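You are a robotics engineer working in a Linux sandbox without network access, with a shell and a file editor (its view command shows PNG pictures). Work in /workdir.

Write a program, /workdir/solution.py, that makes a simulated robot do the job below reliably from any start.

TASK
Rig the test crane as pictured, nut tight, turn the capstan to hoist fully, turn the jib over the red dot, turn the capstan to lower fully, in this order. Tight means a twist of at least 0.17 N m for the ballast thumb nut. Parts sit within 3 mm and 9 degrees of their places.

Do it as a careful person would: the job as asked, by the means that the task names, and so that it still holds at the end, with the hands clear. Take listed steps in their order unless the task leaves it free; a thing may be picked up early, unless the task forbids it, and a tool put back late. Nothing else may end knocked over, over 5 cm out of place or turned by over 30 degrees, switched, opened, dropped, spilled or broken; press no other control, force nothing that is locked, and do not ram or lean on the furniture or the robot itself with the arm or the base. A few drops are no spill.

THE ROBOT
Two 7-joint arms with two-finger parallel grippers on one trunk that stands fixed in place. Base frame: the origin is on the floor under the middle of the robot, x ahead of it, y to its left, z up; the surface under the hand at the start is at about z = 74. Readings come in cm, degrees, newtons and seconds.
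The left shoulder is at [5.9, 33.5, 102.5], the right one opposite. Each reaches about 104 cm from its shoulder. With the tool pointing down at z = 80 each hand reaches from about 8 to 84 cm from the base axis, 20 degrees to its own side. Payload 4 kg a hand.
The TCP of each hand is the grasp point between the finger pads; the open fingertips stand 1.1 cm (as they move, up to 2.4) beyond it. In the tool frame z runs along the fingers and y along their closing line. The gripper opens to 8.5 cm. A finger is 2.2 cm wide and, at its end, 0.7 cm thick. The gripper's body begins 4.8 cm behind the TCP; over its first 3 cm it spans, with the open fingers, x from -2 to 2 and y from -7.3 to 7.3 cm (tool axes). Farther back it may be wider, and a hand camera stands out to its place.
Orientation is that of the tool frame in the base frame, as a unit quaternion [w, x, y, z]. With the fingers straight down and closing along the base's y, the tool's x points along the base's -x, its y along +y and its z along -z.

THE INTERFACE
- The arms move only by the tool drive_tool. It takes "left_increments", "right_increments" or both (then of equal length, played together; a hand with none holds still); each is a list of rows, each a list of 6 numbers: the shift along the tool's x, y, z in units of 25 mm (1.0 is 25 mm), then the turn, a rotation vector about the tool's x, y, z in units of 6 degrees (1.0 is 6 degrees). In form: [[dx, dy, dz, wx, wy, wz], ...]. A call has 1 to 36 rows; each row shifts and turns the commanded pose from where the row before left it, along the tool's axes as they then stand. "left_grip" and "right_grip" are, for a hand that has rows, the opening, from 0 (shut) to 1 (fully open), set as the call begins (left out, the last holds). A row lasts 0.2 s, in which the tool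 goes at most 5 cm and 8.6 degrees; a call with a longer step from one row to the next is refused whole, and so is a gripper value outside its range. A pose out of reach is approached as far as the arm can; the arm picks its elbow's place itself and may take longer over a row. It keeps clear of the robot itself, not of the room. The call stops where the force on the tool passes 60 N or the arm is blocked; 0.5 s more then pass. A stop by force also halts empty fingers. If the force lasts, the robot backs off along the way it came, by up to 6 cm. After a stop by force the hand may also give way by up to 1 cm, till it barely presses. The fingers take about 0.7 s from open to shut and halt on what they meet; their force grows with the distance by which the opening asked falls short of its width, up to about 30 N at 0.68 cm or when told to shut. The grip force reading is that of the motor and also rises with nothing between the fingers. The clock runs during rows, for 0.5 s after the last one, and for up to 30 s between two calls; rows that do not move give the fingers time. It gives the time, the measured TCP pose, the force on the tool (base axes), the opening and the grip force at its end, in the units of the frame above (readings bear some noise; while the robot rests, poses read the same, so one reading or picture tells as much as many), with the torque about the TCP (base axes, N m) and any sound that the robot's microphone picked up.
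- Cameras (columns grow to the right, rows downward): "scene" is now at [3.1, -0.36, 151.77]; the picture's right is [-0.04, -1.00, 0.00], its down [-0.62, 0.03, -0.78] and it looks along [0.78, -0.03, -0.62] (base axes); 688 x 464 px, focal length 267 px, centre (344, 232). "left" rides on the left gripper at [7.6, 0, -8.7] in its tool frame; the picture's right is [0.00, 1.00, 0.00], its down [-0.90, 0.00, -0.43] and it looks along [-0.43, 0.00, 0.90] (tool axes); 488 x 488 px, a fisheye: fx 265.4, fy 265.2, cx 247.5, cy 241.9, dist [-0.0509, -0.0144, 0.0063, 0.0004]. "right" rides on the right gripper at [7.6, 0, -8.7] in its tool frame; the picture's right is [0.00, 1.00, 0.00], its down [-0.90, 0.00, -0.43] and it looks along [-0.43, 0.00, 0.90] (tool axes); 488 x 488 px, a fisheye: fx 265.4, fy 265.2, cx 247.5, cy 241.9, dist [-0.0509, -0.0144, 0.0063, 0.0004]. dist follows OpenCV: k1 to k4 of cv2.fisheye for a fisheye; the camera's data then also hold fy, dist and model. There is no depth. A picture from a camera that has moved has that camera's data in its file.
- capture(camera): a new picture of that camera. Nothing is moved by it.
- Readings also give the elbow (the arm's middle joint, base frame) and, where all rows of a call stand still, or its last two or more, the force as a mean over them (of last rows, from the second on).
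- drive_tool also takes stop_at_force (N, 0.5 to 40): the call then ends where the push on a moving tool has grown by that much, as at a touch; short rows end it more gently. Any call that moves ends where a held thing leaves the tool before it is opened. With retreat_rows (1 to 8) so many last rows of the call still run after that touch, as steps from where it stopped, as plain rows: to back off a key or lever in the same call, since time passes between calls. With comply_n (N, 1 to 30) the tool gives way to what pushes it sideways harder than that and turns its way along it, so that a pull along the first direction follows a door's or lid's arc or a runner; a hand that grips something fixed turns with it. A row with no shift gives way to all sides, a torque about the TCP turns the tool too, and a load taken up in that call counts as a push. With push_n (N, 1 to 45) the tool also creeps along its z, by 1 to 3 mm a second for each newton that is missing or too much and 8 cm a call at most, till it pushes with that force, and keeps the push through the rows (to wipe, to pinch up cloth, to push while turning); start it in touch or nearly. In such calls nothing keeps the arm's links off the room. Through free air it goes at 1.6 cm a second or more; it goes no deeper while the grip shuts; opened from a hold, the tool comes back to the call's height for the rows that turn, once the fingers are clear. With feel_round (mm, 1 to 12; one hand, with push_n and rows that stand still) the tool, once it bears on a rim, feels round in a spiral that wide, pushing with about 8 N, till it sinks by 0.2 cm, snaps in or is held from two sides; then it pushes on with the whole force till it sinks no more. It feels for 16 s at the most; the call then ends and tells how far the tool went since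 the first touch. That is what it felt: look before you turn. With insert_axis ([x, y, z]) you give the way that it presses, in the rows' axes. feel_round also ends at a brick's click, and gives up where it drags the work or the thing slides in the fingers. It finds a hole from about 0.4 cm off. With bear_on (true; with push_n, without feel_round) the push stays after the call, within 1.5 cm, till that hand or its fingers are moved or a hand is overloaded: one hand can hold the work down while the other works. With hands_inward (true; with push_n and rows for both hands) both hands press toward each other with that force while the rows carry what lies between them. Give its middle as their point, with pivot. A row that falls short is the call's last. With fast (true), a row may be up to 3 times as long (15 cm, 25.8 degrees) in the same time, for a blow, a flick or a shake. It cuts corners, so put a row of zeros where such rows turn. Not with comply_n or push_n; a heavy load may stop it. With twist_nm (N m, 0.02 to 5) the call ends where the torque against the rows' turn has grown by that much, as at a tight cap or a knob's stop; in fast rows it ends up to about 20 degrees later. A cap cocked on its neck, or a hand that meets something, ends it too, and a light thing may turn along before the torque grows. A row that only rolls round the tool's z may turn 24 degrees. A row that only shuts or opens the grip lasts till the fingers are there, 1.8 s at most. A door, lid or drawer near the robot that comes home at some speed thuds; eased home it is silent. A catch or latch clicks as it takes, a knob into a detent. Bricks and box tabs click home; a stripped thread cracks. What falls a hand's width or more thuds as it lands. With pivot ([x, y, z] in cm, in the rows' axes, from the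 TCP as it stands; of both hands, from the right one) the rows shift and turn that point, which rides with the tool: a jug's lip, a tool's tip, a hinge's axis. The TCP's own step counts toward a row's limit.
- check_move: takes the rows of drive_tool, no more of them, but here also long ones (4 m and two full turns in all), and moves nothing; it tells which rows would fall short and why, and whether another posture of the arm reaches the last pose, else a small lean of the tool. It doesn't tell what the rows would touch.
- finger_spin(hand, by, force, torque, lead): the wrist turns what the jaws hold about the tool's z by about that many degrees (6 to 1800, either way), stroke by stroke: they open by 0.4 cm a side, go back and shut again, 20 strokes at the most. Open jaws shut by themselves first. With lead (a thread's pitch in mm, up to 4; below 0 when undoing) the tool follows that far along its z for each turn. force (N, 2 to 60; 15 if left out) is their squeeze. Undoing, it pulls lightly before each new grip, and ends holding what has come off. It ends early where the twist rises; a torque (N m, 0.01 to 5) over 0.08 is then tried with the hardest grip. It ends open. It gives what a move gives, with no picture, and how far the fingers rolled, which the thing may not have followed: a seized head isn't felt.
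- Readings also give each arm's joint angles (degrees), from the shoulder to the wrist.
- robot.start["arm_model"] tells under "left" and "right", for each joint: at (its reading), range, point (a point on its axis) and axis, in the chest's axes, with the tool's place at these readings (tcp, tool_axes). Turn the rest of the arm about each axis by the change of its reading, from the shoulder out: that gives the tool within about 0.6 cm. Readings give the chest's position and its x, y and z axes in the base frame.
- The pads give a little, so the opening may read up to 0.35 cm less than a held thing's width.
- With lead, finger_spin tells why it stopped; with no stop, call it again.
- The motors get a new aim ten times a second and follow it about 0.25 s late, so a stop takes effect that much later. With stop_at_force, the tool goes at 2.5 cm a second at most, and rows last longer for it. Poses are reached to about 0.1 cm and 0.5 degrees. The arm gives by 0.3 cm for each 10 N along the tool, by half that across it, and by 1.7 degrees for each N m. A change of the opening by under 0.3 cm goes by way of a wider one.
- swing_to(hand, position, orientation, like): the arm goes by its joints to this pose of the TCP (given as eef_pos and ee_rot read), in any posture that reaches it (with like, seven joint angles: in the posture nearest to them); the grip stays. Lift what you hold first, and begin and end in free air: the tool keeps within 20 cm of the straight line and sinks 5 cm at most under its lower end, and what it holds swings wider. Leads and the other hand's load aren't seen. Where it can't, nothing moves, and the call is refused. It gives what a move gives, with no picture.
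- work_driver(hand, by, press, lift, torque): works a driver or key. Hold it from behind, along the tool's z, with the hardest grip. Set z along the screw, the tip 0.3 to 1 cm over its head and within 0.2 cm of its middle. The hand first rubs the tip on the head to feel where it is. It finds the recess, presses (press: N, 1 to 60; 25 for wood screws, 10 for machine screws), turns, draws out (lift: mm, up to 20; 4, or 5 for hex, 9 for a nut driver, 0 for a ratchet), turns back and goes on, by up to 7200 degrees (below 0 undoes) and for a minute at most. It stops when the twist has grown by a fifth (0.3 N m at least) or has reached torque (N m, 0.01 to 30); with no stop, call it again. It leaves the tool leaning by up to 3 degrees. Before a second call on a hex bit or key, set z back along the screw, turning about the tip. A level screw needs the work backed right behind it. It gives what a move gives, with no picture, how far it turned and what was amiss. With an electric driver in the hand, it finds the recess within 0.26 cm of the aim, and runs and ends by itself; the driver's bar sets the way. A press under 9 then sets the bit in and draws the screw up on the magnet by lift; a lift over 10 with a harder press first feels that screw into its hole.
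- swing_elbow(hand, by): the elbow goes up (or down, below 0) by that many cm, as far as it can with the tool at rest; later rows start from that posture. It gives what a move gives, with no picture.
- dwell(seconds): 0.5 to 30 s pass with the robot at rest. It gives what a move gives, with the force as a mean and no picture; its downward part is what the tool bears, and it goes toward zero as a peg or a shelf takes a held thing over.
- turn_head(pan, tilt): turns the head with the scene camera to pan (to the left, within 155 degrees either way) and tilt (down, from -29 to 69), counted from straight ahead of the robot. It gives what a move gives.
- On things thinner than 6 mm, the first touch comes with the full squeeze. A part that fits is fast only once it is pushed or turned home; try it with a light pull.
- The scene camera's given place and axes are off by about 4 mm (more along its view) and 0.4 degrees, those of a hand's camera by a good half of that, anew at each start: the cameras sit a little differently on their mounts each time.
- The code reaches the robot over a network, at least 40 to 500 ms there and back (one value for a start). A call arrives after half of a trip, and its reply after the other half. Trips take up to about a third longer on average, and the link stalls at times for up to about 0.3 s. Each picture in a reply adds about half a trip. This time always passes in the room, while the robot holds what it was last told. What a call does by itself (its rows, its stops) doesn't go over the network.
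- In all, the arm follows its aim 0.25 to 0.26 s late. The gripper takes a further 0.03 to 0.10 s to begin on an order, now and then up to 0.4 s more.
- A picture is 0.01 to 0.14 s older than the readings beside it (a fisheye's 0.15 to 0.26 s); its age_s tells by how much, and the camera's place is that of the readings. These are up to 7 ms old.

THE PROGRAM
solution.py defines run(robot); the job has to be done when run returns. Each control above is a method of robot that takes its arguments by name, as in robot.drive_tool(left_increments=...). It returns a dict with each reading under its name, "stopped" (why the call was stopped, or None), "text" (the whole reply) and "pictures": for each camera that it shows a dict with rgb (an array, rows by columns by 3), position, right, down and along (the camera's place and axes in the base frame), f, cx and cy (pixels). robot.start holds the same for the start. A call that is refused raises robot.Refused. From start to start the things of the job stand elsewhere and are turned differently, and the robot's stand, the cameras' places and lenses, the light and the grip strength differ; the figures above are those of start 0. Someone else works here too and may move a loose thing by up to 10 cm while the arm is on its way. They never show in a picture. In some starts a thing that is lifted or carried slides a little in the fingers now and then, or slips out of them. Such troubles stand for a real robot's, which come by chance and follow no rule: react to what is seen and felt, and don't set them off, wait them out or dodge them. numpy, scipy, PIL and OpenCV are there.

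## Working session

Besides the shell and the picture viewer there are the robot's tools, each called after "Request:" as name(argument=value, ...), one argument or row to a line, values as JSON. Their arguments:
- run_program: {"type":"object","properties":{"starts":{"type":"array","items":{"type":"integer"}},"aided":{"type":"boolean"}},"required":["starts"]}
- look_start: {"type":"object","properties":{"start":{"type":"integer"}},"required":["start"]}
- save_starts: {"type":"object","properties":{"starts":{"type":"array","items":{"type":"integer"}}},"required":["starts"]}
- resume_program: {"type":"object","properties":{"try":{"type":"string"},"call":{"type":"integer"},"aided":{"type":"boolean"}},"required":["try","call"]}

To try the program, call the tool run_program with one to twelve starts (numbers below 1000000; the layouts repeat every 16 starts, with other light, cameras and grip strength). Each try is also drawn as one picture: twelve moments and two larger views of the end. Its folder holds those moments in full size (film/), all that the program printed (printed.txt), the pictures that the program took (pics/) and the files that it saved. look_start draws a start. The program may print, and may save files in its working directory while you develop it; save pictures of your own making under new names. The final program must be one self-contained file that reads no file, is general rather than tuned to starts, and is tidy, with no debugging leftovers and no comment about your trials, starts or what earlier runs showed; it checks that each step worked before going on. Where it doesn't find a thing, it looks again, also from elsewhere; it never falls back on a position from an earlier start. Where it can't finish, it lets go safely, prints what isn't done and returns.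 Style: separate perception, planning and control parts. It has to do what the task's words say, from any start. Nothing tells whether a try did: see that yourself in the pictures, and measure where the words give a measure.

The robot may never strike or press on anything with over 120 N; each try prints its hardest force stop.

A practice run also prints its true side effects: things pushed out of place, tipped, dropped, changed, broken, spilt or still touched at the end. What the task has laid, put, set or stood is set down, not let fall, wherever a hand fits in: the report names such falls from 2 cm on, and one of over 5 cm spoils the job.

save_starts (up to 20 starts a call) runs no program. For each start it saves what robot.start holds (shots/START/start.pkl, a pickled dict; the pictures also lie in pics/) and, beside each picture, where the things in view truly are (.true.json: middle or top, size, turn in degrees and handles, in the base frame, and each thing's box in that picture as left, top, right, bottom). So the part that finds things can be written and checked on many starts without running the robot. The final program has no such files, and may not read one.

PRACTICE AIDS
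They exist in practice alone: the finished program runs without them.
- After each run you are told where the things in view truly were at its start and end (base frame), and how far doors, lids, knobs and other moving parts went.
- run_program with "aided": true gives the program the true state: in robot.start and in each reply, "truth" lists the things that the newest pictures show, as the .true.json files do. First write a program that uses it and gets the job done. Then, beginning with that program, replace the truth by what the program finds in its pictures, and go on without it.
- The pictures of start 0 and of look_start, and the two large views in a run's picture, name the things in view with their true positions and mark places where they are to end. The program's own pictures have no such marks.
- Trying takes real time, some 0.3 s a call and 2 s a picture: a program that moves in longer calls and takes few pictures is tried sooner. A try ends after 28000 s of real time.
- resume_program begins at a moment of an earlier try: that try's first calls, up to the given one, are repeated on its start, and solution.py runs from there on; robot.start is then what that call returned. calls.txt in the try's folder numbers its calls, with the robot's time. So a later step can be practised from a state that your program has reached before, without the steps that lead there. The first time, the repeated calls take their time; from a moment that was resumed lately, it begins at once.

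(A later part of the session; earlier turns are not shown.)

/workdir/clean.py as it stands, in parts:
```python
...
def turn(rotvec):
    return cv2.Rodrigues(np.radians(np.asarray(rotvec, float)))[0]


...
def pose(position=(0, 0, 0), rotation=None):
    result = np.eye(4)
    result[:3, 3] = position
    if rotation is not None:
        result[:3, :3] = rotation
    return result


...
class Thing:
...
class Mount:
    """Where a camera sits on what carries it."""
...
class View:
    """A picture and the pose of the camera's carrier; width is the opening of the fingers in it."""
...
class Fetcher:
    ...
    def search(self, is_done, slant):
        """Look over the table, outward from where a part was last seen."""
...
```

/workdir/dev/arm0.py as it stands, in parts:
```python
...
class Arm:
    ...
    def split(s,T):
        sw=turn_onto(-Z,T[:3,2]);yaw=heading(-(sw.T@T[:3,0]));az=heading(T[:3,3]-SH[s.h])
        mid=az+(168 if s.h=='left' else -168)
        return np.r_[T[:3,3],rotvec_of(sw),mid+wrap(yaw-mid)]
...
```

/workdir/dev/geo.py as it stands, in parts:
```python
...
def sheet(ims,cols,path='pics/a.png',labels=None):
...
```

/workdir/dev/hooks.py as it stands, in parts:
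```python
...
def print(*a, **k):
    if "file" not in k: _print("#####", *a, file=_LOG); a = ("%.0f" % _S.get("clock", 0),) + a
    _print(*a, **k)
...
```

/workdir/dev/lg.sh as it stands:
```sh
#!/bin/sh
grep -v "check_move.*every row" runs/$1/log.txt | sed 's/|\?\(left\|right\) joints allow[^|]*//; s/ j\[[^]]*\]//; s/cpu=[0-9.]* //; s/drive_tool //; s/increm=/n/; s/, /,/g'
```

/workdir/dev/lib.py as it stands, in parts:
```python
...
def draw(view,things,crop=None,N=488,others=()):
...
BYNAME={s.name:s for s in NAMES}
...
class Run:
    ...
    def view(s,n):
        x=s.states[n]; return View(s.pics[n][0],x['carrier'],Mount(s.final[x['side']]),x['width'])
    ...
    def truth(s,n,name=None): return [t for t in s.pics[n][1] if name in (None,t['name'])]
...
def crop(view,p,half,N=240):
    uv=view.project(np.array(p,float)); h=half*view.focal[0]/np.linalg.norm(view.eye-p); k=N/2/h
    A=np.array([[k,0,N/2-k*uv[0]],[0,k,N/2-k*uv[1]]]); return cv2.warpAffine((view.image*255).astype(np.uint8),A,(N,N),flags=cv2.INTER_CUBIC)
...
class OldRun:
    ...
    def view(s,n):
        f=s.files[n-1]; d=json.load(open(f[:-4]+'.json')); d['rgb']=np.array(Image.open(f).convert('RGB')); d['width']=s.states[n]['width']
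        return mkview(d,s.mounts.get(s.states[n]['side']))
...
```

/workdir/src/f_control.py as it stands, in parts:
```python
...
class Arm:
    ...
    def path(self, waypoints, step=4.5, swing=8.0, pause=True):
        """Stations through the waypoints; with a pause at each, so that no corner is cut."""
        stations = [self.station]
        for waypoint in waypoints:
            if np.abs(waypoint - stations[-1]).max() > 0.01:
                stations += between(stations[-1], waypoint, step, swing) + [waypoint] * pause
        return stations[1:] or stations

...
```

```bash
cd /workdir; sh dev/lg.sh 014_start110 | awk '/Now fitting the capstan/{p=1} p' | sed -n '22,125p' | grep -v "capture" | sed 's/M\[[^]]*\]//' | cut -c1-215; for s in 101 103 98 99; do echo == $s; sh dev/lg.sh 014_start$s | awk '/Now fitting the capstan/{p=1} /Now hoisting/{p=0} p' | grep -B2 -A1 "\* lower" | cut -c1-260; done
```

```text
537 t=901.4 use>park>go>travel l n2 -> [34.18,41.99,103.95,0.0,-0.0,0.0] F[0.4,0.3,0.6]  w4.53 
539 t=904.6 fetch>inspect>views>travel r n11 grip=0.12 -> [42.85,-7.47,84.08,-0.14,0.22,11.48] F[0.0,0.0,-0.1]  w1.04 
542 t=906.8 fetch>inspect>views>travel r n5 grip=0.12 -> [40.13,5.94,84.07,0.02,-0.23,11.48] F[0.2,0.2,0.4]  w1.04 
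   * recognise capstan knob [43.46,-0.36,74.74] yaw -97.1 tilt 0.2 ERR [-0.04,-0.06,-0.16] tyaw 31.0 ttilt 0 score 20.8 col 0.92 rim 0.85 shown 1.00
545 t=913.3 fetch>take>pick>travel r n22 grip=0.61 -> [43.53,-0.45,81.86,0.23,-0.01,173.12] F[-0.3,0.1,0.1]  w5.17 
546 t=914.3 fetch>take>pick>travel r n2 -> [43.45,-0.42,80.44,-0.46,0.03,173.0] F[0.2,0.0,-0.9]  w5.17 
   * judge capstan knob [43.44,-0.33,74.74] yaw -97.1 tilt 0.2 ERR [-0.06,-0.03,-0.16] tyaw 31.0 ttilt 0 score 9.9 col 0.93 rim 0.77 shown 1.00
548 t=915.7 fetch>take>pick>settle r n2 -> [43.5,-0.36,79.62,0.12,0.11,173.0] F[0.0,0.3,0.3]  w5.17 
549 t=917.9 fetch>take>pick>feel r n8 stop_a=4.0 -> [43.5,-0.24,76.47,0.12,0.11,172.55] F[0.0,-1.1,0.9]  w5.17 
550 t=918.9 take>pick>grip>set_fingers r n1 grip=0.0 -> [43.52,-0.25,76.46,0.12,0.11,172.55] F[-0.8,-0.3,-0.6]  w2.96 
552 t=922.9 fit>line_up>views>travel r n16 -> [54.78,-9.74,96.52,0.14,-0.33,83.68] F[0.4,0.0,0.5]  w2.96 
   * fit_held capstan knob [54.78,-9.79,94.71] yaw -96.3 tilt 0.3 ERR [-0.02,-0.09,-0.29] tyaw -57.0 ttilt 0 score 8.7 col 0.98 rim 0.59 shown 1.00 HELD d[-0.08,-0.0,0.09,0.03,0.01,0.0]
   * refind crane [62.56,-12.35,80.67] yaw -88.8 tilt 0.0 ERR [0.06,0.15,-0.03] tyaw 1.3 ttilt None score 450.4 col 0.98 rim 0.80 shown 0.74
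555 t=925.5 fit>line_up>go>travel r n4 -> [62.62,-8.98,90.03,0.0,-0.0,90.81] F[-0.1,-0.6,0.0]  w2.96 
556 t=926.5 fit>line_up>go>travel r n2 -> [62.42,-8.81,88.72,0.0,-0.0,91.3] F[0.3,-0.5,-0.9]  w2.96 
   * fit_held capstan knob [62.42,-8.87,86.91] yaw -88.7 tilt 0.0 ERR [0.02,-0.07,-0.29] tyaw -50.0 ttilt 0 score 7.2 col 0.89 rim 0.55 shown 1.00 HELD d[-0.08,0.0,0.08,0.04,0.01,0.0]
558 t=928.1 fit>insert>settle r n2 -> [62.47,-8.92,87.84,-0.0,0.16,91.3] F[-1.0,0.9,0.7]  w2.96 
559 t=929.8 insert>engage>lower>feel r n8 stop_a=4.0 -> [62.45,-8.82,87.25,-0.0,0.16,91.3] F[-0.1,-0.3,0.9]  w2.96 |stopped in row 6 (right hand): TOUCH
   * lower 0.5897312629233511
560 t=931.3 insert>engage>press_home>press r n4 push_n=7.0 -> [62.47,-8.81,87.24,0.08,-0.08,91.13] F[-1.6,-0.5,7.8]  w2.96 
561 t=932.2 engage>press_home>press>ease r n1 -> [62.46,-8.81,87.25,0.08,-0.08,91.13] F[0.6,-0.3,3.2]  w2.96 
562 t=933.6 insert>engage>press_home>press r n4 push_n=12.0 -> [62.48,-8.79,87.24,0.0,-0.32,91.13] F[-0.6,-1.8,11.7]  w2.96 
563 t=934.4 engage>press_home>press>ease r n1 -> [62.48,-8.79,87.24,0.08,-0.08,91.13] F[0.6,0.1,8.0]  w2.96 
564 t=935.8 insert>engage>press_home>press r n4 push_n=18.0 -> [62.49,-8.72,87.16,0.17,-0.32,91.13] F[-1.8,-0.5,15.8]  w2.96 
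565 t=936.6 engage>press_home>press>ease r n1 -> [62.48,-8.71,87.11,0.33,-0.32,91.78] F[0.6,1.0,7.3]  w2.96 
   * engage False
566 t=937.7 fit>insert r n2 -> [62.39,-8.91,87.18,-0.16,-0.0,91.46] F[-0.3,0.1,-0.9]  w2.96 
567 t=938.7 fit>insert>settle r n2 -> [62.43,-8.79,87.88,-0.16,-0.0,90.97] F[-0.4,0.2,-0.7]  w2.96 
568 t=939.5 fit>insert>settle r n1 -> [62.62,-8.88,87.82,0.24,-0.08,91.46] F[-0.9,-0.4,0.3]  w2.96 
569 t=941.4 insert>engage>lower>feel r n8 stop_a=4.0 -> [62.68,-8.81,87.13,0.16,0.0,91.38] F[0.3,0.1,0.4]  w2.96 |stopped in row 6 (right hand): TOUCH
   * lower 0.46973126292334655
570 t=942.8 insert>engage>press_home>press r n4 push_n=7.0 -> [62.69,-8.79,87.11,0.08,-0.08,91.38] F[-1.7,-0.5,7.4]  w2.96 
571 t=943.6 engage>press_home>press>ease r n1 -> [62.7,-8.78,87.11,0.08,-0.08,91.38] F[-1.3,-0.5,4.9]  w2.96 
572 t=945.0 insert>engage>press_home>press r n4 push_n=12.0 -> [62.75,-8.73,87.13,0.25,-0.24,91.38] F[-2.1,0.1,13.2]  w2.96 
573 t=945.9 engage>press_home>press>ease r n1 -> [62.73,-8.73,87.15,0.33,-0.48,91.46] F[1.3,0.2,5.6]  w2.96 
574 t=947.3 insert>engage>press_home>press r n4 push_n=18.0 -> [62.73,-8.7,87.1,0.33,-0.64,91.46] F[-0.6,0.1,16.9]  w2.96 
575 t=948.1 engage>press_home>press>ease r n1 -> [62.74,-8.69,87.11,0.33,-0.64,91.46] F[-0.1,0.4,9.9]  w2.96 
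   * engage False
576 t=949.1 fit>insert r n2 -> [62.64,-8.81,87.07,0.08,-0.24,91.46] F[-1.1,-0.4,0.7]  w2.96 
577 t=950.2 fit>insert>settle r n2 -> [62.6,-8.79,87.88,0.16,0.33,91.38] F[0.3,-0.6,0.0]  w2.96 
578 t=951.0 fit>insert>settle r n1 -> [62.59,-8.77,88.01,-0.16,-0.16,90.97] F[0.5,0.3,-0.2]  w2.96 
579 t=951.9 fit>insert>settle r n1 -> [62.51,-8.77,87.84,-0.16,-0.0,90.97] F[-0.4,0.0,0.2]  w2.96 
580 t=953.7 insert>engage>lower>feel r n8 stop_a=4.0 -> [62.51,-8.88,86.98,-0.16,-0.0,90.97] F[0.8,0.0,-0.1]  w2.96 |stopped in row 6 (right hand): TOUCH
   * lower 0.3197312629233551
581 t=955.1 insert>engage>press_home>press r n4 push_n=7.0 -> [62.54,-8.87,86.95,-0.4,-0.08,90.97] F[-1.9,-3.5,7.5]  w2.96 
582 t=955.9 engage>press_home>press>ease r n1 -> [62.51,-8.9,86.94,-0.24,-0.08,90.89] F[-0.2,-2.1,2.6]  w2.96 
583 t=957.4 insert>engage>press_home>press r n4 push_n=12.0 -> [62.53,-8.92,86.91,-0.4,-0.25,90.89] F[-1.6,-3.1,11.7]  w2.96 
584 t=958.2 engage>press_home>press>ease r n1 -> [62.51,-9.03,86.48,-0.08,-0.08,91.21] F[2.1,-2.3,0.0]  w2.96 
585 t=959.6 insert>engage>press_home>press r n4 push_n=18.0 -> [62.52,-9.05,86.28,0.01,-0.49,91.21] F[-3.6,-5.3,15.0]  w2.91 
586 t=960.5 engage>press_home>press>ease r n1 -> [62.52,-9.05,86.27,0.08,-0.24,91.13] F[-1.8,-4.5,10.0]  w2.91 
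   * engage True
587 t=962.4 fit>release>set_fingers r n1 grip=0.44 -> [62.51,-9.05,86.34,0.08,-0.24,91.13] F[-0.2,-1.1,0.1]  w3.78 
588 t=963.9 fit>withdraw r n4 -> [62.4,-9.06,90.21,0.08,-0.24,91.13] F[0.2,0.9,-0.8]  w3.78 
590 t=965.4 fit>gap_on_peg>views>travel r n3 grip=0.12 -> [55.6,-10.2,94.62,-0.16,0.01,83.35] F[0.7,-0.3,-0.7]  w1.05 
593 t=967.5 fit>gap_on_peg>views>travel r n5 grip=0.12 -> [66.62,-14.34,94.23,0.2,0.62,53.75] F[-0.7,0.5,0.7]  w1.05 
594 t=968.5 fit>gap_on_peg>views>travel r n2 -> [66.76,-14.5,94.73,-0.36,-0.31,53.75] F[0.0,0.8,-0.8]  w1.05 
   * refind crane [62.54,-12.47,80.67] yaw -90.1 tilt 0.0 ERR [0.04,0.03,-0.03] tyaw 0.0 ttilt None score 823.7 col 0.98 rim 0.75 shown 0.70
   * fit_on_peg capstan knob [62.55,-9.05,84.82] yaw -90.2 tilt 0.4 ERR [0.05,-0.05,-0.08] tyaw -45.0 ttilt 0 score 18.7 col 0.84 rim 0.88 shown 1.00
   * gap_on_peg -0.02844547413117482
##### Now hoisting.
597 t=971.6 wind>look_over>views>travel r n5 grip=0.12 -> [55.73,-6.19,99.01,0.36,0.05,52.31] F[0.3,0.5,0.4]  w1.05 
600 t=973.9 wind>look_over>views>travel r n5 grip=0.12 -> [64.9,-18.59,99.13,-0.11,-0.02,21.79] F[0.2,0.3,0.0]  w1.05 
601 t=974.9 wind>look_over>views>travel r n2 -> [64.7,-18.22,99.06,-0.11,-0.02,22.26] F[0.3,0.5,-0.2]  w1.05 
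   * refind crane [62.48,-12.47,80.65] yaw -90.1 tilt 0.0 ERR [-0.02,0.03,-0.05] tyaw 0.0 ttilt None score 923.4 col 0.97 rim 0.75 shown 0.85
   * refind red dot [75.26,-5.1,75.29] yaw -7.8 tilt 0.0 score 46.9 col 1.00 rim 0.98 shown 1.00
604 t=978.9 wind>hook_height>views>travel r n10 grip=0.12 -> [68.21,-40.87,106.01,0.11,0.01,6.65] F[0.0,0.5,-0.1]  w1.05 
605 t=980.7 wind>hook_height>views>travel r n5 -> [68.27,-40.85,89.16,-0.11,-0.01,6.19] F[0.4,-0.1,-1.0]  w1.05 
608 t=983.7 wind>hook_height>views>travel r n9 grip=0.12 -> [53.43,-39.1,89.26,0.15,-0.21,-53.75] F[-0.1,-0.1,1.0]  w1.05 
   * hook_height -1.9972679982932533
611 t=991.0 turn_capstan>come_down>go>travel r n28 grip=0.49 -> [62.42,-8.77,105.77,-0.13,0.47,121.59] F[0.7,-0.5,0.2]  w4.15 
612 t=992.6 turn_capstan>come_down>go>travel r n5 -> [62.44,-9.08,90.52,-0.11,-0.2,121.59] F[0.5,0.0,-0.2]  w4.15 
613 t=993.6 wind>turn_capstan>come_down>settle r n2 -> [62.56,-9.05,89.19,-0.01,-0.26,121.59] F[-0.6,0.4,0.5]  w4.15 
614 t=994.4 wind>turn_capstan>come_down>settle r n1 -> [62.57,-9.03,89.18,0.01,0.26,121.59] F[-0.1,0.1,0.4]  w4.15 
615 t=995.2 wind>turn_capstan>come_down>settle r n1 -> [62.43,-9.07,89.19,-0.09,0.31,121.59] F[-0.5,-0.4,0.0]  w4.15 
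616 t=996.0 wind>turn_capstan>come_down>settle r n1 -> [62.55,-9.08,89.09,-0.01,-0.26,121.08] F[0.3,0.7,-0.7]  w4.15 
617 t=998.0 wind>turn_capstan>come_down>feel r n7 stop_a=4.0 -> [62.44,-9.04,86.63,-0.04,0.16,121.59] F[-0.2,0.0,-0.7]  w4.15 
618 t=999.1 wind>turn_capstan>come_down>settle r n2 -> [62.53,-9.16,86.61,-0.04,0.16,121.59] F[-0.8,-0.1,-0.4]  w4.15 
619 t=999.9 wind>turn_capstan>come_down>settle r n1 -> [62.52,-9.08,86.62,0.46,-0.12,121.59] F[1.0,-0.3,0.3]  w4.15 
620 t=1000.9 wind>turn_capstan>set_fingers r n1 grip=0.32 -> [62.52,-9.05,86.67,0.5,-0.28,121.59] F[1.0,-0.4,-0.5]  w2.92 
621 t=1001.7 wind>turn_capstan>ease r n1 -> [62.51,-9.05,86.67,0.5,-0.28,121.59] F[0.4,-0.6,-0.6]  w2.92 
622 t=1008.6 wind>turn_capstan r n31 twist_=0.15 -> [62.52,-9.13,86.72,0.41,0.03,301.43] F[0.0,-0.1,0.5]  w2.92 
623 t=1009.6 wind>turn_capstan>release>set_fingers r n1 grip=0.46 -> [62.52,-9.13,86.7,0.41,0.03,-58.57] F[-0.6,-1.6,-0.1]  w3.89 
624 t=1010.8 wind>turn_capstan>withdraw r n3 -> [62.47,-9.1,89.73,0.41,0.03,-58.57] F[0.3,-0.4,0.5]  w3.89 
626 t=1015.9 turn_capstan>come_down>go>travel r n22 grip=0.49 -> [62.45,-9.15,90.51,-0.2,-0.28,108.23] F[-0.6,0.3,-0.1]  w4.19 
627 t=1017.0 wind>turn_capstan>come_down>settle r n2 -> [62.46,-9.0,89.18,-0.18,0.14,107.57] F[0.0,0.0,-0.5]  w4.19 
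628 t=1017.8 wind>turn_capstan>come_down>settle r n1 -> [62.45,-9.0,89.16,-0.19,0.13,108.14] F[-0.8,-0.1,-0.4]  w4.19 
629 t=1018.6 wind>turn_capstan>come_down>settle r n1 -> [62.58,-9.01,89.15,-0.03,0.16,108.14] F[-0.7,-0.2,-0.2]  w4.19 
630 t=1019.4 wind>turn_capstan>come_down>settle r n1 -> [62.53,-9.09,89.13,0.28,-0.2,107.82] F[-0.6,0.9,-1.4]  w4.19 
631 t=1021.4 wind>turn_capstan>come_down>feel r n7 stop_a=4.0 -> [62.4,-9.16,86.53,0.09,-0.07,107.82] F[0.0,0.5,0.4]  w4.19 
632 t=1022.5 wind>turn_capstan>come_down>settle r n2 -> [62.47,-9.03,86.58,-0.3,0.36,107.82] F[-0.7,-0.2,-0.1]  w4.19 
633 t=1023.5 wind>turn_capstan>set_fingers r n1 grip=0.32 -> [62.48,-9.03,86.6,-0.3,0.36,107.82] F[1.1,-0.1,-0.5]  w3.02 
634 t=1024.3 wind>turn_capstan>ease r n1 -> [62.52,-9.0,86.6,-0.33,0.52,107.82] F[-1.6,-0.4,0.9]  w3.02 
635 t=1028.5 wind>turn_capstan r n18 twist_=0.15 -> [62.49,-9.06,86.63,-0.02,0.34,5.04] F[0.8,-0.1,0.2]  w3.02 
== 101
2444 t=3682.6 fit>insert>settle r n2 -> [62.42,-19.03,88.1,0.32,0.0,90.65] F[0.2,-0.4,0.1] M[-0.05,-0.02,-0.01] w2.98 
2445 t=3685.5 insert>engage>lower>feel r n9 stop_a=4.0 -> [62.42,-19.1,86.62,0.16,0.33,90.65] F[0.2,-0.5,-0.4] M[-0.04,0.01,0.01] w2.98 |heard: snap|stopped in row 9 (right hand): TOUCH
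   * lower -0.24598101189123156
2446 t=3687.2 insert>engage>press_home>press r n4 push_n=7.0 -> [62.42,-19.1,86.61,0.16,0.32,90.49] F[-2.0,-2.8,8.9] M[-0.06,0.26,-0.05] w2.98 
== 103
636 t=1044.6 fit>insert>settle r n1 -> [62.46,-9.07,87.87,0.16,0.0,90.4] F[0.6,-0.4,1.1] M[0.01,0.0,-0.01] w3.01 
637 t=1047.2 insert>engage>lower>feel r n8 stop_a=4.0 -> [62.46,-9.12,86.52,0.0,-0.0,90.4] F[0.0,-0.6,-0.9] M[-0.03,0.02,-0.01] w3.01 |heard: snap|stopped in row 8 (right hand): TOUCH
   * lower -0.24030880917331388
638 t=1048.7 insert>engage>press_home>press r n4 push_n=7.0 -> [62.47,-9.12,86.52,0.0,-0.0,90.32] F[-2.5,-3.0,6.9] M[-0.05,0.12,-0.05] w3.01 
== 98
931 t=1674.1 fit>insert>settle r n2 -> [62.37,-9.25,87.99,-0.4,-0.25,91.46] F[0.3,0.6,0.1] M[0.02,0.01,0.0] w2.97 
932 t=1676.9 insert>engage>lower>feel r n8 stop_a=4.0 -> [62.39,-9.24,86.56,-0.4,-0.25,91.3] F[-0.5,-3.2,0.0] M[0.03,-0.12,-0.03] w2.97 |heard: snap|stopped in row 8 (right hand): TOUCH
   * lower -0.24455971502118246
933 t=1678.5 insert>engage>press_home>press r n4 push_n=7.0 -> [62.38,-9.23,86.56,-0.56,-0.41,91.3] F[0.2,-4.3,6.8] M[-0.12,0.01,0.0] w2.97 
== 99
565 t=1135.5 fit>insert>settle r n2 -> [62.28,-13.96,87.89,-0.0,0.16,92.75] F[-0.3,-0.6,-0.2] M[0.02,0.03,0.02] w2.91 
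566 t=1138.3 insert>engage>lower>feel r n8 stop_a=4.0 -> [62.36,-14.02,86.7,0.08,0.08,92.75] F[0.4,0.2,-1.6] M[0.06,-0.02,0.01] w2.91 |heard: snap|stopped in row 8 (right hand): TOUCH
   * lower -0.11097990702194238
567 t=1140.2 insert>engage>press_home>press r n4 push_n=7.0 -> [62.37,-14.02,86.7,0.08,0.08,92.59] F[-2.1,0.3,9.0] M[-0.03,0.09,-0.03] w2.91 
```

```bash
cd /workdir; for r in runs/014_*; do echo "$(basename $r) $(grep 'fit_held capstan\|fit_on_peg capstan' $r/log.txt | sed 's/.*\* //; s/capstan knob//; s/score.*//; s/, /,/g' | tail -2 | tr '\n' ';')"; done;  export OMP_NUM_THREADS=1 OPENBLAS_NUM_THREADS=1; cat > dev/tmp.py <<'E'
from lib import *
ims=[]
for name in ('014_start110','014_start109'):
    r=Run(name)
    ns=[n for n,x in r.states.items() if x['fitted']>=7]
    k=0
    for n in ns:
        t=r.truth(n,'capstan knob')
        w=r.states[n]['where']
        if t and ('gap_on' in w or 'look_over' in w or 'inspect' in w and r.states[n]['side']=='right'):
            if k<6: ims.append(crop(r.view(n),t[0]['centre'],3,200))
            k+=1
            if k<14: print(name,n,w,t)
geo.sheet(ims,6)
E
python3 dev/tmp.py
```

```text
014_start101 fit_held  [62.39,-19.0,87.1] yaw -88.9 tilt 0.1 ERR [-0.01,-0.1,-0.2] tyaw -111.0 ttilt 0 ;fit_on_peg  [62.43,-19.07,84.73] yaw -88.5 tilt 0.4 ERR [0.03,0.03,-0.07] tyaw -110.0 ttilt 0 ;
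014_start102 fit_held  [57.41,-18.99,86.91] yaw -87.5 tilt 0.1 ERR [0.01,-0.09,-0.19] tyaw 37.0 ttilt 0 ;fit_on_peg  [57.41,-19.06,84.69] yaw -88.4 tilt 0.6 ERR [0.01,0.04,-0.11] tyaw 37.0 ttilt 0 ;
014_start103 fit_held  [62.48,-9.07,87.14] yaw -89.6 tilt 0.0 ERR [-0.02,-0.07,-0.16] tyaw 29.0 ttilt 0 ;fit_on_peg  [62.52,-9.13,84.62] yaw -89.7 tilt 0.9 ERR [0.02,-0.03,-0.18] tyaw 29.0 ttilt 0 ;
014_start104 fit_held  [57.36,-9.13,87.13] yaw -87.0 tilt 0.2 ERR [0.06,-0.13,-0.17] tyaw -12.0 ttilt 1 ;fit_on_peg  [57.44,-9.07,84.74] yaw -87.5 tilt 0.3 ERR [0.04,0.03,-0.06] tyaw -12.0 ttilt 0 ;
014_start105 fit_held  [57.34,-13.93,86.87] yaw -87.1 tilt 0.1 ERR [0.04,-0.03,-0.23] tyaw -100.0 ttilt 0 ;fit_on_peg  [57.35,-14.08,84.65] yaw -86.4 tilt 1.1 ERR [0.05,0.02,-0.15] tyaw -101.0 ttilt 0 ;
014_start106 
014_start108 fit_held  [57.48,-9.04,86.87] yaw -89.2 tilt 0.5 ERR [-0.02,-0.04,-0.23] tyaw 82.0 ttilt 1 ;fit_on_peg  [57.49,-9.07,84.74] yaw -90.2 tilt 0.6 ERR [-0.01,0.03,-0.06] tyaw 81.0 ttilt 0 ;
014_start109 fit_held  [62.41,-9.01,87.04] yaw -90.0 tilt 0.2 ERR [0.01,-0.11,-0.16] tyaw -134.0 ttilt 0 ;fit_on_peg  [62.51,-9.1,84.7] yaw -90.2 tilt 0.6 ERR [0.01,0.0,-0.1] tyaw -134.0 ttilt 0 ;
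014_start110 fit_held  [62.42,-8.87,86.91] yaw -88.7 tilt 0.0 ERR [0.02,-0.07,-0.29] tyaw -50.0 ttilt 0 ;fit_on_peg  [62.55,-9.05,84.82] yaw -90.2 tilt 0.4 ERR [0.05,-0.05,-0.08] tyaw -45.0 ttilt 0 ;
014_start111 
014_start98 fit_held  [62.41,-9.12,87.02] yaw -88.5 tilt 0.2 ERR [0.01,-0.02,-0.18] tyaw -80.0 ttilt 0 ;fit_on_peg  [62.43,-9.08,84.78] yaw -87.8 tilt 0.6 ERR [0.03,0.02,-0.02] tyaw -80.0 ttilt 0 ;
014_start99 fit_held  [62.15,-14.02,87.08] yaw -87.7 tilt 0.2 ERR [0.05,-0.02,-0.02] tyaw 134.0 ttilt 0 ;fit_on_peg  [62.38,-14.1,84.76] yaw -87.1 tilt 0.8 ERR [-0.02,-0.0,-0.04] tyaw 135.0 ttilt 0 ;
014_start110 94 fit>fetch>inspect>views [{'name': 'capstan knob', 'centre': [43.5, -0.3, 74.9], 'size': [3.0, 3.0, 1.8], 'yaw': 31.0, 'tilt': 0, 'foot_top_z': [74.0, 75.8]}]
014_start110 95 fit>fetch>inspect>views [{'name': 'capstan knob', 'centre': [43.5, -0.3, 74.9], 'size': [3.0, 3.0, 1.8], 'yaw': 31.0, 'tilt': 0, 'foot_top_z': [74.0, 75.8]}]
014_start110 99 fit>gap_on_peg>views [{'name': 'capstan knob', 'centre': [62.5, -9.0, 84.9], 'size': [3.0, 3.0, 1.8], 'yaw': -45.0, 'tilt': 0, 'foot_top_z': [84.0, 85.8]}]
014_start110 100 fit>gap_on_peg>views [{'name': 'capstan knob', 'centre': [62.5, -9.0, 84.9], 'size': [3.0, 3.0, 1.8], 'yaw': -45.0, 'tilt': 0, 'foot_top_z': [84.0, 85.8]}]
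014_start110 101 wind>look_over>views [{'name': 'capstan knob', 'centre': [62.5, -9.0, 84.9], 'size': [3.0, 3.0, 1.8], 'yaw': -45.0, 'tilt': 0, 'foot_top_z': [84.0, 85.8]}]
014_start110 102 wind>look_over>views [{'name': 'capstan knob', 'centre': [62.5, -9.0, 84.9], 'size': [3.0, 3.0, 1.8], 'yaw': -45.0, 'tilt': 0, 'foot_top_z': [84.0, 85.8]}]
014_start110 105 wind>look_over>views [{'name': 'capstan knob', 'centre': [62.4, -9.0, 84.9], 'size': [3.0, 3.0, 1.8], 'yaw': -21.0, 'tilt': 0, 'foot_top_z': [84.0, 85.8]}]
014_start110 106 wind>look_over>views [{'name': 'capstan knob', 'centre': [62.4, -9.0, 84.9], 'size': [3.0, 3.0, 1.8], 'yaw': -21.0, 'tilt': 0, 'foot_top_z': [84.0, 85.8]}]
014_start110 109 wind>look_over>views [{'name': 'capstan knob', 'centre': [62.4, -9.0, 84.9], 'size': [3.0, 3.0, 1.8], 'yaw': 5.0, 'tilt': 0, 'foot_top_z': [84.0, 85.8]}]
014_start110 110 wind>look_over>views [{'name': 'capstan knob', 'centre': [62.4, -9.0, 84.9], 'size': [3.0, 3.0, 1.8], 'yaw': 5.0, 'tilt': 0, 'foot_top_z': [84.0, 85.8]}]
014_start110 113 wind>look_over>views [{'name': 'capstan knob', 'centre': [62.4, -9.1, 84.9], 'size': [3.0, 3.0, 1.8], 'yaw': 30.0, 'tilt': 0, 'foot_top_z': [84.0, 85.8]}]
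014_start110 114 wind>look_over>views [{'name': 'capstan knob', 'centre': [62.4, -9.1, 84.9], 'size': [3.0, 3.0, 1.8], 'yaw': 30.0, 'tilt': 0, 'foot_top_z': [84.0, 85.8]}]
014_start110 117 wind>look_over>views [{'name': 'capstan knob', 'centre': [62.4, -9.1, 84.9], 'size': [3.0, 3.0, 1.8], 'yaw': 60.0, 'tilt': 0, 'foot_top_z': [84.0, 85.8]}]
014_start109 112 fit>fetch>inspect>views [{'name': 'capstan knob', 'centre': [43.4, -0.4, 74.9], 'size': [3.0, 3.0, 1.8], 'yaw': -46.0, 'tilt': 0, 'foot_top_z': [74.0, 75.8]}]
014_start109 113 fit>fetch>inspect>views [{'name': 'capstan knob', 'centre': [43.4, -0.4, 74.9], 'size': [3.0, 3.0, 1.8], 'yaw': -46.0, 'tilt': 0, 'foot_top_z': [74.0, 75.8]}]
014_start109 117 fit>gap_on_peg>views [{'name': 'capstan knob', 'centre': [62.5, -9.1, 84.8], 'size': [3.0, 3.0, 1.8], 'yaw': -134.0, 'tilt': 0, 'foot_top_z': [83.9, 85.7]}]
014_start109 118 fit>gap_on_peg>views [{'name': 'capstan knob', 'centre': [62.5, -9.1, 84.8], 'size': [3.0, 3.0, 1.8], 'yaw': -134.0, 'tilt': 0, 'foot_top_z': [83.9, 85.7]}]
014_start109 119 wind>look_over>views [{'name': 'capstan knob', 'centre': [62.5, -9.1, 84.8], 'size': [3.0, 3.0, 1.8], 'yaw': -134.0, 'tilt': 0, 'foot_top_z': [83.9, 85.7]}]
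014_start109 120 wind>look_over>views [{'name': 'capstan knob', 'centre': [62.5, -9.1, 84.8], 'size': [3.0, 3.0, 1.8], 'yaw': -134.0, 'tilt': 0, 'foot_top_z': [83.9, 85.7]}]
014_start109 123 wind>look_over>views [{'name': 'capstan knob', 'centre': [62.5, -9.1, 84.8], 'size': [3.0, 3.0, 1.8], 'yaw': -73.0, 'tilt': 0, 'foot_top_z': [83.9, 85.7]}]
014_start109 124 wind>look_over>views [{'name': 'capstan knob', 'centre': [62.5, -9.1, 84.8], 'size': [3.0, 3.0, 1.8], 'yaw': -73.0, 'tilt': 0, 'foot_top_z': [83.9, 85.7]}]
014_start109 127 slew>look_over>views [{'name': 'capstan knob', 'centre': [62.5, -9.1, 84.8], 'size': [3.0, 3.0, 1.8], 'yaw': -73.0, 'tilt': 0, 'foot_top_z': [83.9, 85.7]}]
014_start109 128 slew>look_over>views [{'name': 'capstan knob', 'centre': [62.5, -9.1, 84.8], 'size': [3.0, 3.0, 1.8], 'yaw': -73.0, 'tilt': 0, 'foot_top_z': [83.9, 85.7]}]
014_start109 129 slew>look_over>views [{'name': 'capstan knob', 'centre': [59.5, -14.1, 84.8], 'size': [3.0, 3.0, 1.8], 'yaw': 46.0, 'tilt': 0, 'foot_top_z': [83.9, 85.7]}]
014_start109 130 slew>look_over>views [{'name': 'capstan knob', 'centre': [59.5, -14.1, 84.8], 'size': [3.0, 3.0, 1.8], 'yaw': 46.0, 'tilt': 0, 'foot_top_z': [83.9, 85.7]}]
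014_start109 131 wind>look_over>views [{'name': 'capstan knob', 'centre': [59.5, -14.1, 84.8], 'size': [3.0, 3.0, 1.8], 'yaw': 46.0, 'tilt': 0, 'foot_top_z': [83.9, 85.7]}]
```

View /workdir/pics/a.png

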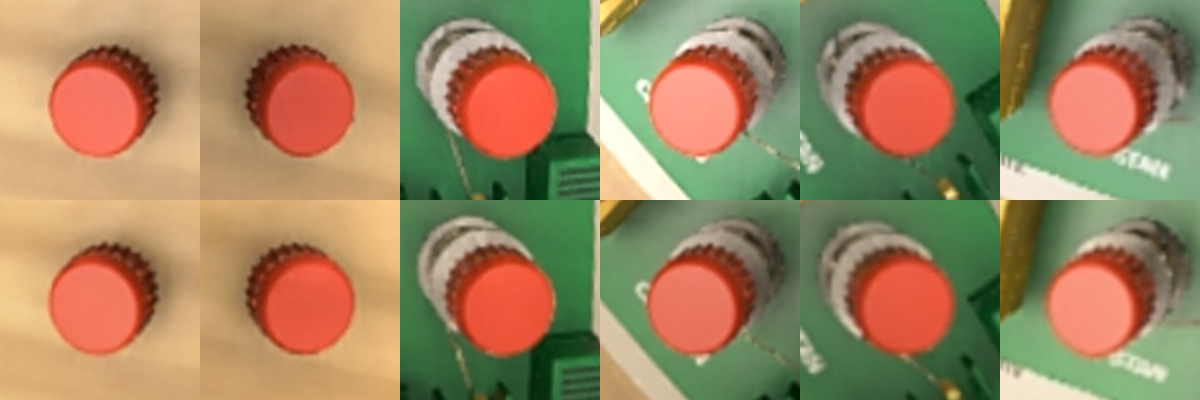

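```bash
cd /workdir; cat > dev/stats.py <<'E'
import re,glob,sys,numpy as np,collections
D=collections.defaultdict(list)
for f in sorted(glob.glob('/workdir/runs/%s_*/log.txt'%sys.argv[1])):
    last='';seen=collections.Counter()
    for l in open(f):
        m=re.search(r'cpu=\S+ (\S+) capture (\w)',l)
        if m: last=m[1]+' '+m[2]
        m=re.search(r'\* (\w+) ([a-z ]+) \[.*ERR \[(.*?)\] tyaw (\S+) ttilt (\S+) score (\S+) col (\S+) rim (\S+)',l)
        if m:
            e=np.array(eval(m[3]))
            if np.abs(e).max()>0.6 or 'search' in last: continue
            k=(m[1],m[2],re.sub('>_look>look','',last).split('>')[-2:][0]+'>'+re.sub('>_look>look','',last).split('>')[-1])
            seen[k]+=1
            if seen[k]<=8: D[k].append(np.r_[e,float(m[7]),float(m[8])])
np.set_printoptions(precision=2,suppress=True,linewidth=200)
for k,v in sorted(D.items()):
    v=np.array(v)
    if len(v)>3: print('%-10s %-14s %-22s n=%3d'%(*k,len(v)),'mean',v.mean(0)[:3],'sd',v.std(0)[:3],'max',np.abs(v).max(0)[:3],'mincol/rim',v.min(0)[3:])
E
python3 dev/stats.py 014
```

```text
fit_held   ballast slab   fit>line_up r          n= 39 mean [-0.01 -0.05 -0.01] sd [0.06 0.05 0.09] max [0.28 0.15 0.35] mincol/rim [0.91 0.34]
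fit_held   ballast slab   line_up>views r        n= 39 mean [-0.04 -0.03 -0.01] sd [0.06 0.04 0.08] max [0.26 0.13 0.28] mincol/rim [0.91 0.39]
fit_held   cab            fit>line_up r          n= 10 mean [-0.04  0.02  0.04] sd [0.05 0.03 0.06] max [0.14 0.08 0.11] mincol/rim [0.98 0.54]
fit_held   cab            line_up>views r        n= 10 mean [-0.01  0.02 -0.02] sd [0.04 0.04 0.06] max [0.09 0.08 0.09] mincol/rim [1.   0.59]
fit_held   capstan knob   fit>line_up r          n= 10 mean [ 0.01 -0.07 -0.18] sd [0.03 0.04 0.07] max [0.06 0.13 0.29] mincol/rim [0.81 0.4 ]
fit_held   capstan knob   line_up>views r        n= 10 mean [ 0.02 -0.08 -0.21] sd [0.03 0.04 0.06] max [0.08 0.13 0.32] mincol/rim [0.95 0.5 ]
fit_held   engine hood    fit>line_up r          n= 12 mean [-0.02 -0.01 -0.11] sd [0.05 0.03 0.05] max [0.1  0.05 0.22] mincol/rim [0.99 0.46]
fit_held   engine hood    line_up>views r        n= 12 mean [-0.04 -0.03 -0.17] sd [0.03 0.04 0.06] max [0.08 0.09 0.29] mincol/rim [0.99 0.57]
fit_held   exhaust stack  fit>line_up r          n= 12 mean [ 0.   -0.02  0.06] sd [0.04 0.03 0.07] max [0.08 0.06 0.2 ] mincol/rim [0.87 0.33]
fit_held   exhaust stack  line_up>views r        n= 12 mean [-0.01 -0.03  0.02] sd [0.06 0.04 0.05] max [0.14 0.07 0.11] mincol/rim [1.24 0.46]
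fit_held   thumb nut      fit>line_up r          n= 12 mean [0.01 0.02 0.03] sd [0.04 0.04 0.07] max [0.07 0.09 0.14] mincol/rim [0.95 0.4 ]
fit_held   thumb nut      line_up>views r        n= 12 mean [0.03 0.04 0.05] sd [0.03 0.04 0.04] max [0.09 0.12 0.11] mincol/rim [0.95 0.53]
fit_on_peg ballast slab   gap_on_peg>views r     n= 37 mean [-0.03 -0.02  0.02] sd [0.05 0.04 0.06] max [0.17 0.1  0.25] mincol/rim [0.93 0.63]
fit_on_peg cab            gap_on_peg>views r     n= 10 mean [-0.01  0.    0.  ] sd [0.05 0.04 0.05] max [0.1  0.06 0.1 ] mincol/rim [0.86 0.66]
fit_on_peg capstan knob   gap_on_peg>views r     n= 10 mean [ 0.02  0.01 -0.09] sd [0.02 0.03 0.05] max [0.05 0.05 0.18] mincol/rim [0.84 0.85]
fit_on_peg engine hood    gap_on_peg>views r     n= 12 mean [ 0.04 -0.02 -0.11] sd [0.05 0.04 0.07] max [0.14 0.07 0.2 ] mincol/rim [0.98 0.58]
fit_on_peg exhaust stack  gap_on_peg>views r     n= 12 mean [-0.01 -0.01  0.04] sd [0.03 0.03 0.05] max [0.06 0.06 0.16] mincol/rim [1.01 0.54]
fit_on_peg thumb nut      gap_on_peg>views r     n= 12 mean [ 0.   -0.01  0.04] sd [0.04 0.03 0.05] max [0.07 0.08 0.13] mincol/rim [0.85 0.61]
judge      ballast slab   relay>pick l           n= 34 mean [ 0.04 -0.01  0.06] sd [0.06 0.07 0.06] max [0.15 0.14 0.14] mincol/rim [0.96 0.76]
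judge      ballast slab   relay>pick r           n=  8 mean [0.03 0.   0.05] sd [0.03 0.03 0.04] max [0.06 0.04 0.14] mincol/rim [1.   0.87]
judge      ballast slab   take>pick r            n= 40 mean [ 0.   -0.01 -0.02] sd [0.06 0.07 0.12] max [0.21 0.22 0.52] mincol/rim [0.98 0.29]
judge      cab            relay>pick l           n= 14 mean [-0.01 -0.03  0.03] sd [0.06 0.05 0.08] max [0.1  0.15 0.25] mincol/rim [0.   0.64]
judge      cab            take>pick r            n= 10 mean [ 0.01 -0.01 -0.04] sd [0.05 0.03 0.04] max [0.1  0.06 0.09] mincol/rim [0.52 0.7 ]
judge      capstan knob   relay>pick l           n=  9 mean [-0.    0.01 -0.08] sd [0.06 0.07 0.05] max [0.11 0.12 0.16] mincol/rim [0.94 0.65]
judge      capstan knob   take>pick r            n= 10 mean [-0.02  0.   -0.12] sd [0.04 0.04 0.03] max [0.07 0.08 0.17] mincol/rim [0.89 0.65]
judge      crane          calibrate>views r      n= 12 mean [-0.01  0.03 -0.02] sd [0.01 0.01 0.  ] max [0.02 0.05 0.03] mincol/rim [0.98 0.76]
judge      engine hood    relay>pick l           n=  9 mean [ 0.03  0.02 -0.03] sd [0.05 0.06 0.08] max [0.09 0.12 0.2 ] mincol/rim [0.93 0.63]
judge      engine hood    take>pick r            n= 12 mean [-0.01 -0.01 -0.07] sd [0.04 0.04 0.04] max [0.07 0.09 0.15] mincol/rim [0.94 0.61]
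judge      exhaust stack  relay>pick l           n= 11 mean [-0.01  0.05  0.06] sd [0.05 0.06 0.05] max [0.1  0.15 0.11] mincol/rim [0.49 0.41]
judge      exhaust stack  take>pick r            n= 12 mean [ 0.03 -0.01  0.04] sd [0.04 0.03 0.06] max [0.11 0.06 0.13] mincol/rim [1.41 0.46]
judge      thumb nut      relay>pick l           n= 11 mean [-0.    0.    0.13] sd [0.05 0.11 0.05] max [0.14 0.2  0.2 ] mincol/rim [0.89 0.42]
judge      thumb nut      take>pick r            n= 12 mean [0.03 0.02 0.08] sd [0.04 0.04 0.03] max [0.07 0.07 0.14] mincol/rim [0.95 0.63]
recognise  ballast slab   inspect>views l        n= 35 mean [0.07 0.01 0.06] sd [0.04 0.05 0.07] max [0.18 0.13 0.16] mincol/rim [0.95 0.8 ]
recognise  ballast slab   inspect>views r        n= 43 mean [ 0.01 -0.03  0.02] sd [0.04 0.04 0.04] max [0.06 0.11 0.16] mincol/rim [0.94 0.8 ]
recognise  cab            inspect>views l        n= 15 mean [ 0.03 -0.02  0.03] sd [0.07 0.05 0.08] max [0.15 0.15 0.26] mincol/rim [0.3  0.67]
recognise  cab            inspect>views r        n= 25 mean [ 0.01 -0.   -0.01] sd [0.03 0.03 0.05] max [0.08 0.08 0.12] mincol/rim [0.14 0.65]
recognise  capstan knob   inspect>views l        n=  9 mean [ 0.06  0.   -0.08] sd [0.03 0.03 0.05] max [0.09 0.06 0.15] mincol/rim [0.89 0.75]
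recognise  capstan knob   inspect>views r        n= 11 mean [ 0.01 -0.01 -0.12] sd [0.04 0.03 0.05] max [0.06 0.06 0.23] mincol/rim [0.88 0.8 ]
recognise  engine hood    inspect>views l        n=  9 mean [ 0.07  0.02 -0.02] sd [0.05 0.03 0.08] max [0.14 0.07 0.18] mincol/rim [0.83 0.69]
recognise  engine hood    inspect>views r        n= 12 mean [-0.   -0.02 -0.05] sd [0.04 0.03 0.05] max [0.08 0.07 0.13] mincol/rim [0.81 0.68]
recognise  thumb nut      inspect>views l        n= 11 mean [0.08 0.01 0.12] sd [0.04 0.05 0.05] max [0.15 0.09 0.2 ] mincol/rim [0.73 0.52]
recognise  thumb nut      inspect>views r        n= 13 mean [ 0.04 -0.01  0.07] sd [0.04 0.04 0.03] max [0.09 0.08 0.13] mincol/rim [0.76 0.49]
refind     crane          calibrate>views r      n= 12 mean [ 0.18  0.   -0.02] sd [0.14 0.16 0.  ] max [0.44 0.29 0.02] mincol/rim [0.97 0.73]
refind     crane          find_fixtures>look s   n=  8 mean [ 0.02 -0.01 -0.02] sd [0.28 0.25 0.  ] max [0.5  0.45 0.02] mincol/rim [0.98 0.63]
refind     crane          gap_on_peg>views r     n= 94 mean [-0.    0.02 -0.02] sd [0.03 0.03 0.01] max [0.08 0.08 0.04] mincol/rim [0.93 0.66]
refind     crane          line_up>views r        n= 92 mean [ 0.01  0.02 -0.02] sd [0.03 0.03 0.01] max [0.11 0.15 0.04] mincol/rim [0.92 0.66]
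refind     crane          look_over>views r      n= 71 mean [-0.01  0.02 -0.02] sd [0.02 0.02 0.02] max [0.05 0.09 0.05] mincol/rim [0.93 0.61]
refind     parts board    calibrate>views l      n= 12 mean [ 0.11  0.04 -0.4 ] sd [0.3  0.08 0.  ] max [0.55 0.22 0.41] mincol/rim [0.87 0.44]
```

```bash
cd /workdir; export OMP_NUM_THREADS=1 OPENBLAS_NUM_THREADS=1; cat > dev/tmp.py <<'E'
from lib import *
import os
data=[]
for d in sorted(glob.glob('runs/014_*')):
    r=Run(os.path.basename(d))
    for n,x in r.states.items():
        w=x['where']
        if x['side']!='right': continue
        keep=None
        if x['fitted']==7 and ('inspect' in w or 'pick' in w or 'line_up' in w or 'gap_on' in w): keep='capstan knob'
        if x['fitted']==4 and ('inspect' in w or 'pick' in w or 'line_up' in w or 'gap_on' in w): keep='engine hood'
        if keep and r.truth(n,keep):
            p=dict(r.pics[n][0]); data.append((d,n,keep,w,p,x,r.final['right'],r.truth(n,keep)[0]))
pickle.dump(data,open('/tmp/kh.pkl','wb')); print(len(data))
ims=[]
for name in ('capstan knob','engine hood'):
  for d,n,keep,w,p,x,m,t in [e for e in data if e[2]==name and 'line_up' in e[3]][:8:2]:
    v=View(p,x['carrier'],Mount(m),x['width']); s=BYNAME[name]
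    R=turn(Z*t['yaw']); th=Thing(s,pose(np.array(t['centre'])-R@s.middle,R)); ims.append(draw(v,[th],th,300))
geo.sheet(ims,4)
E
time python3 dev/tmp.py
```

```text
157
real	0m14.096s
user	0m6.584s
sys	0m4.597s
```

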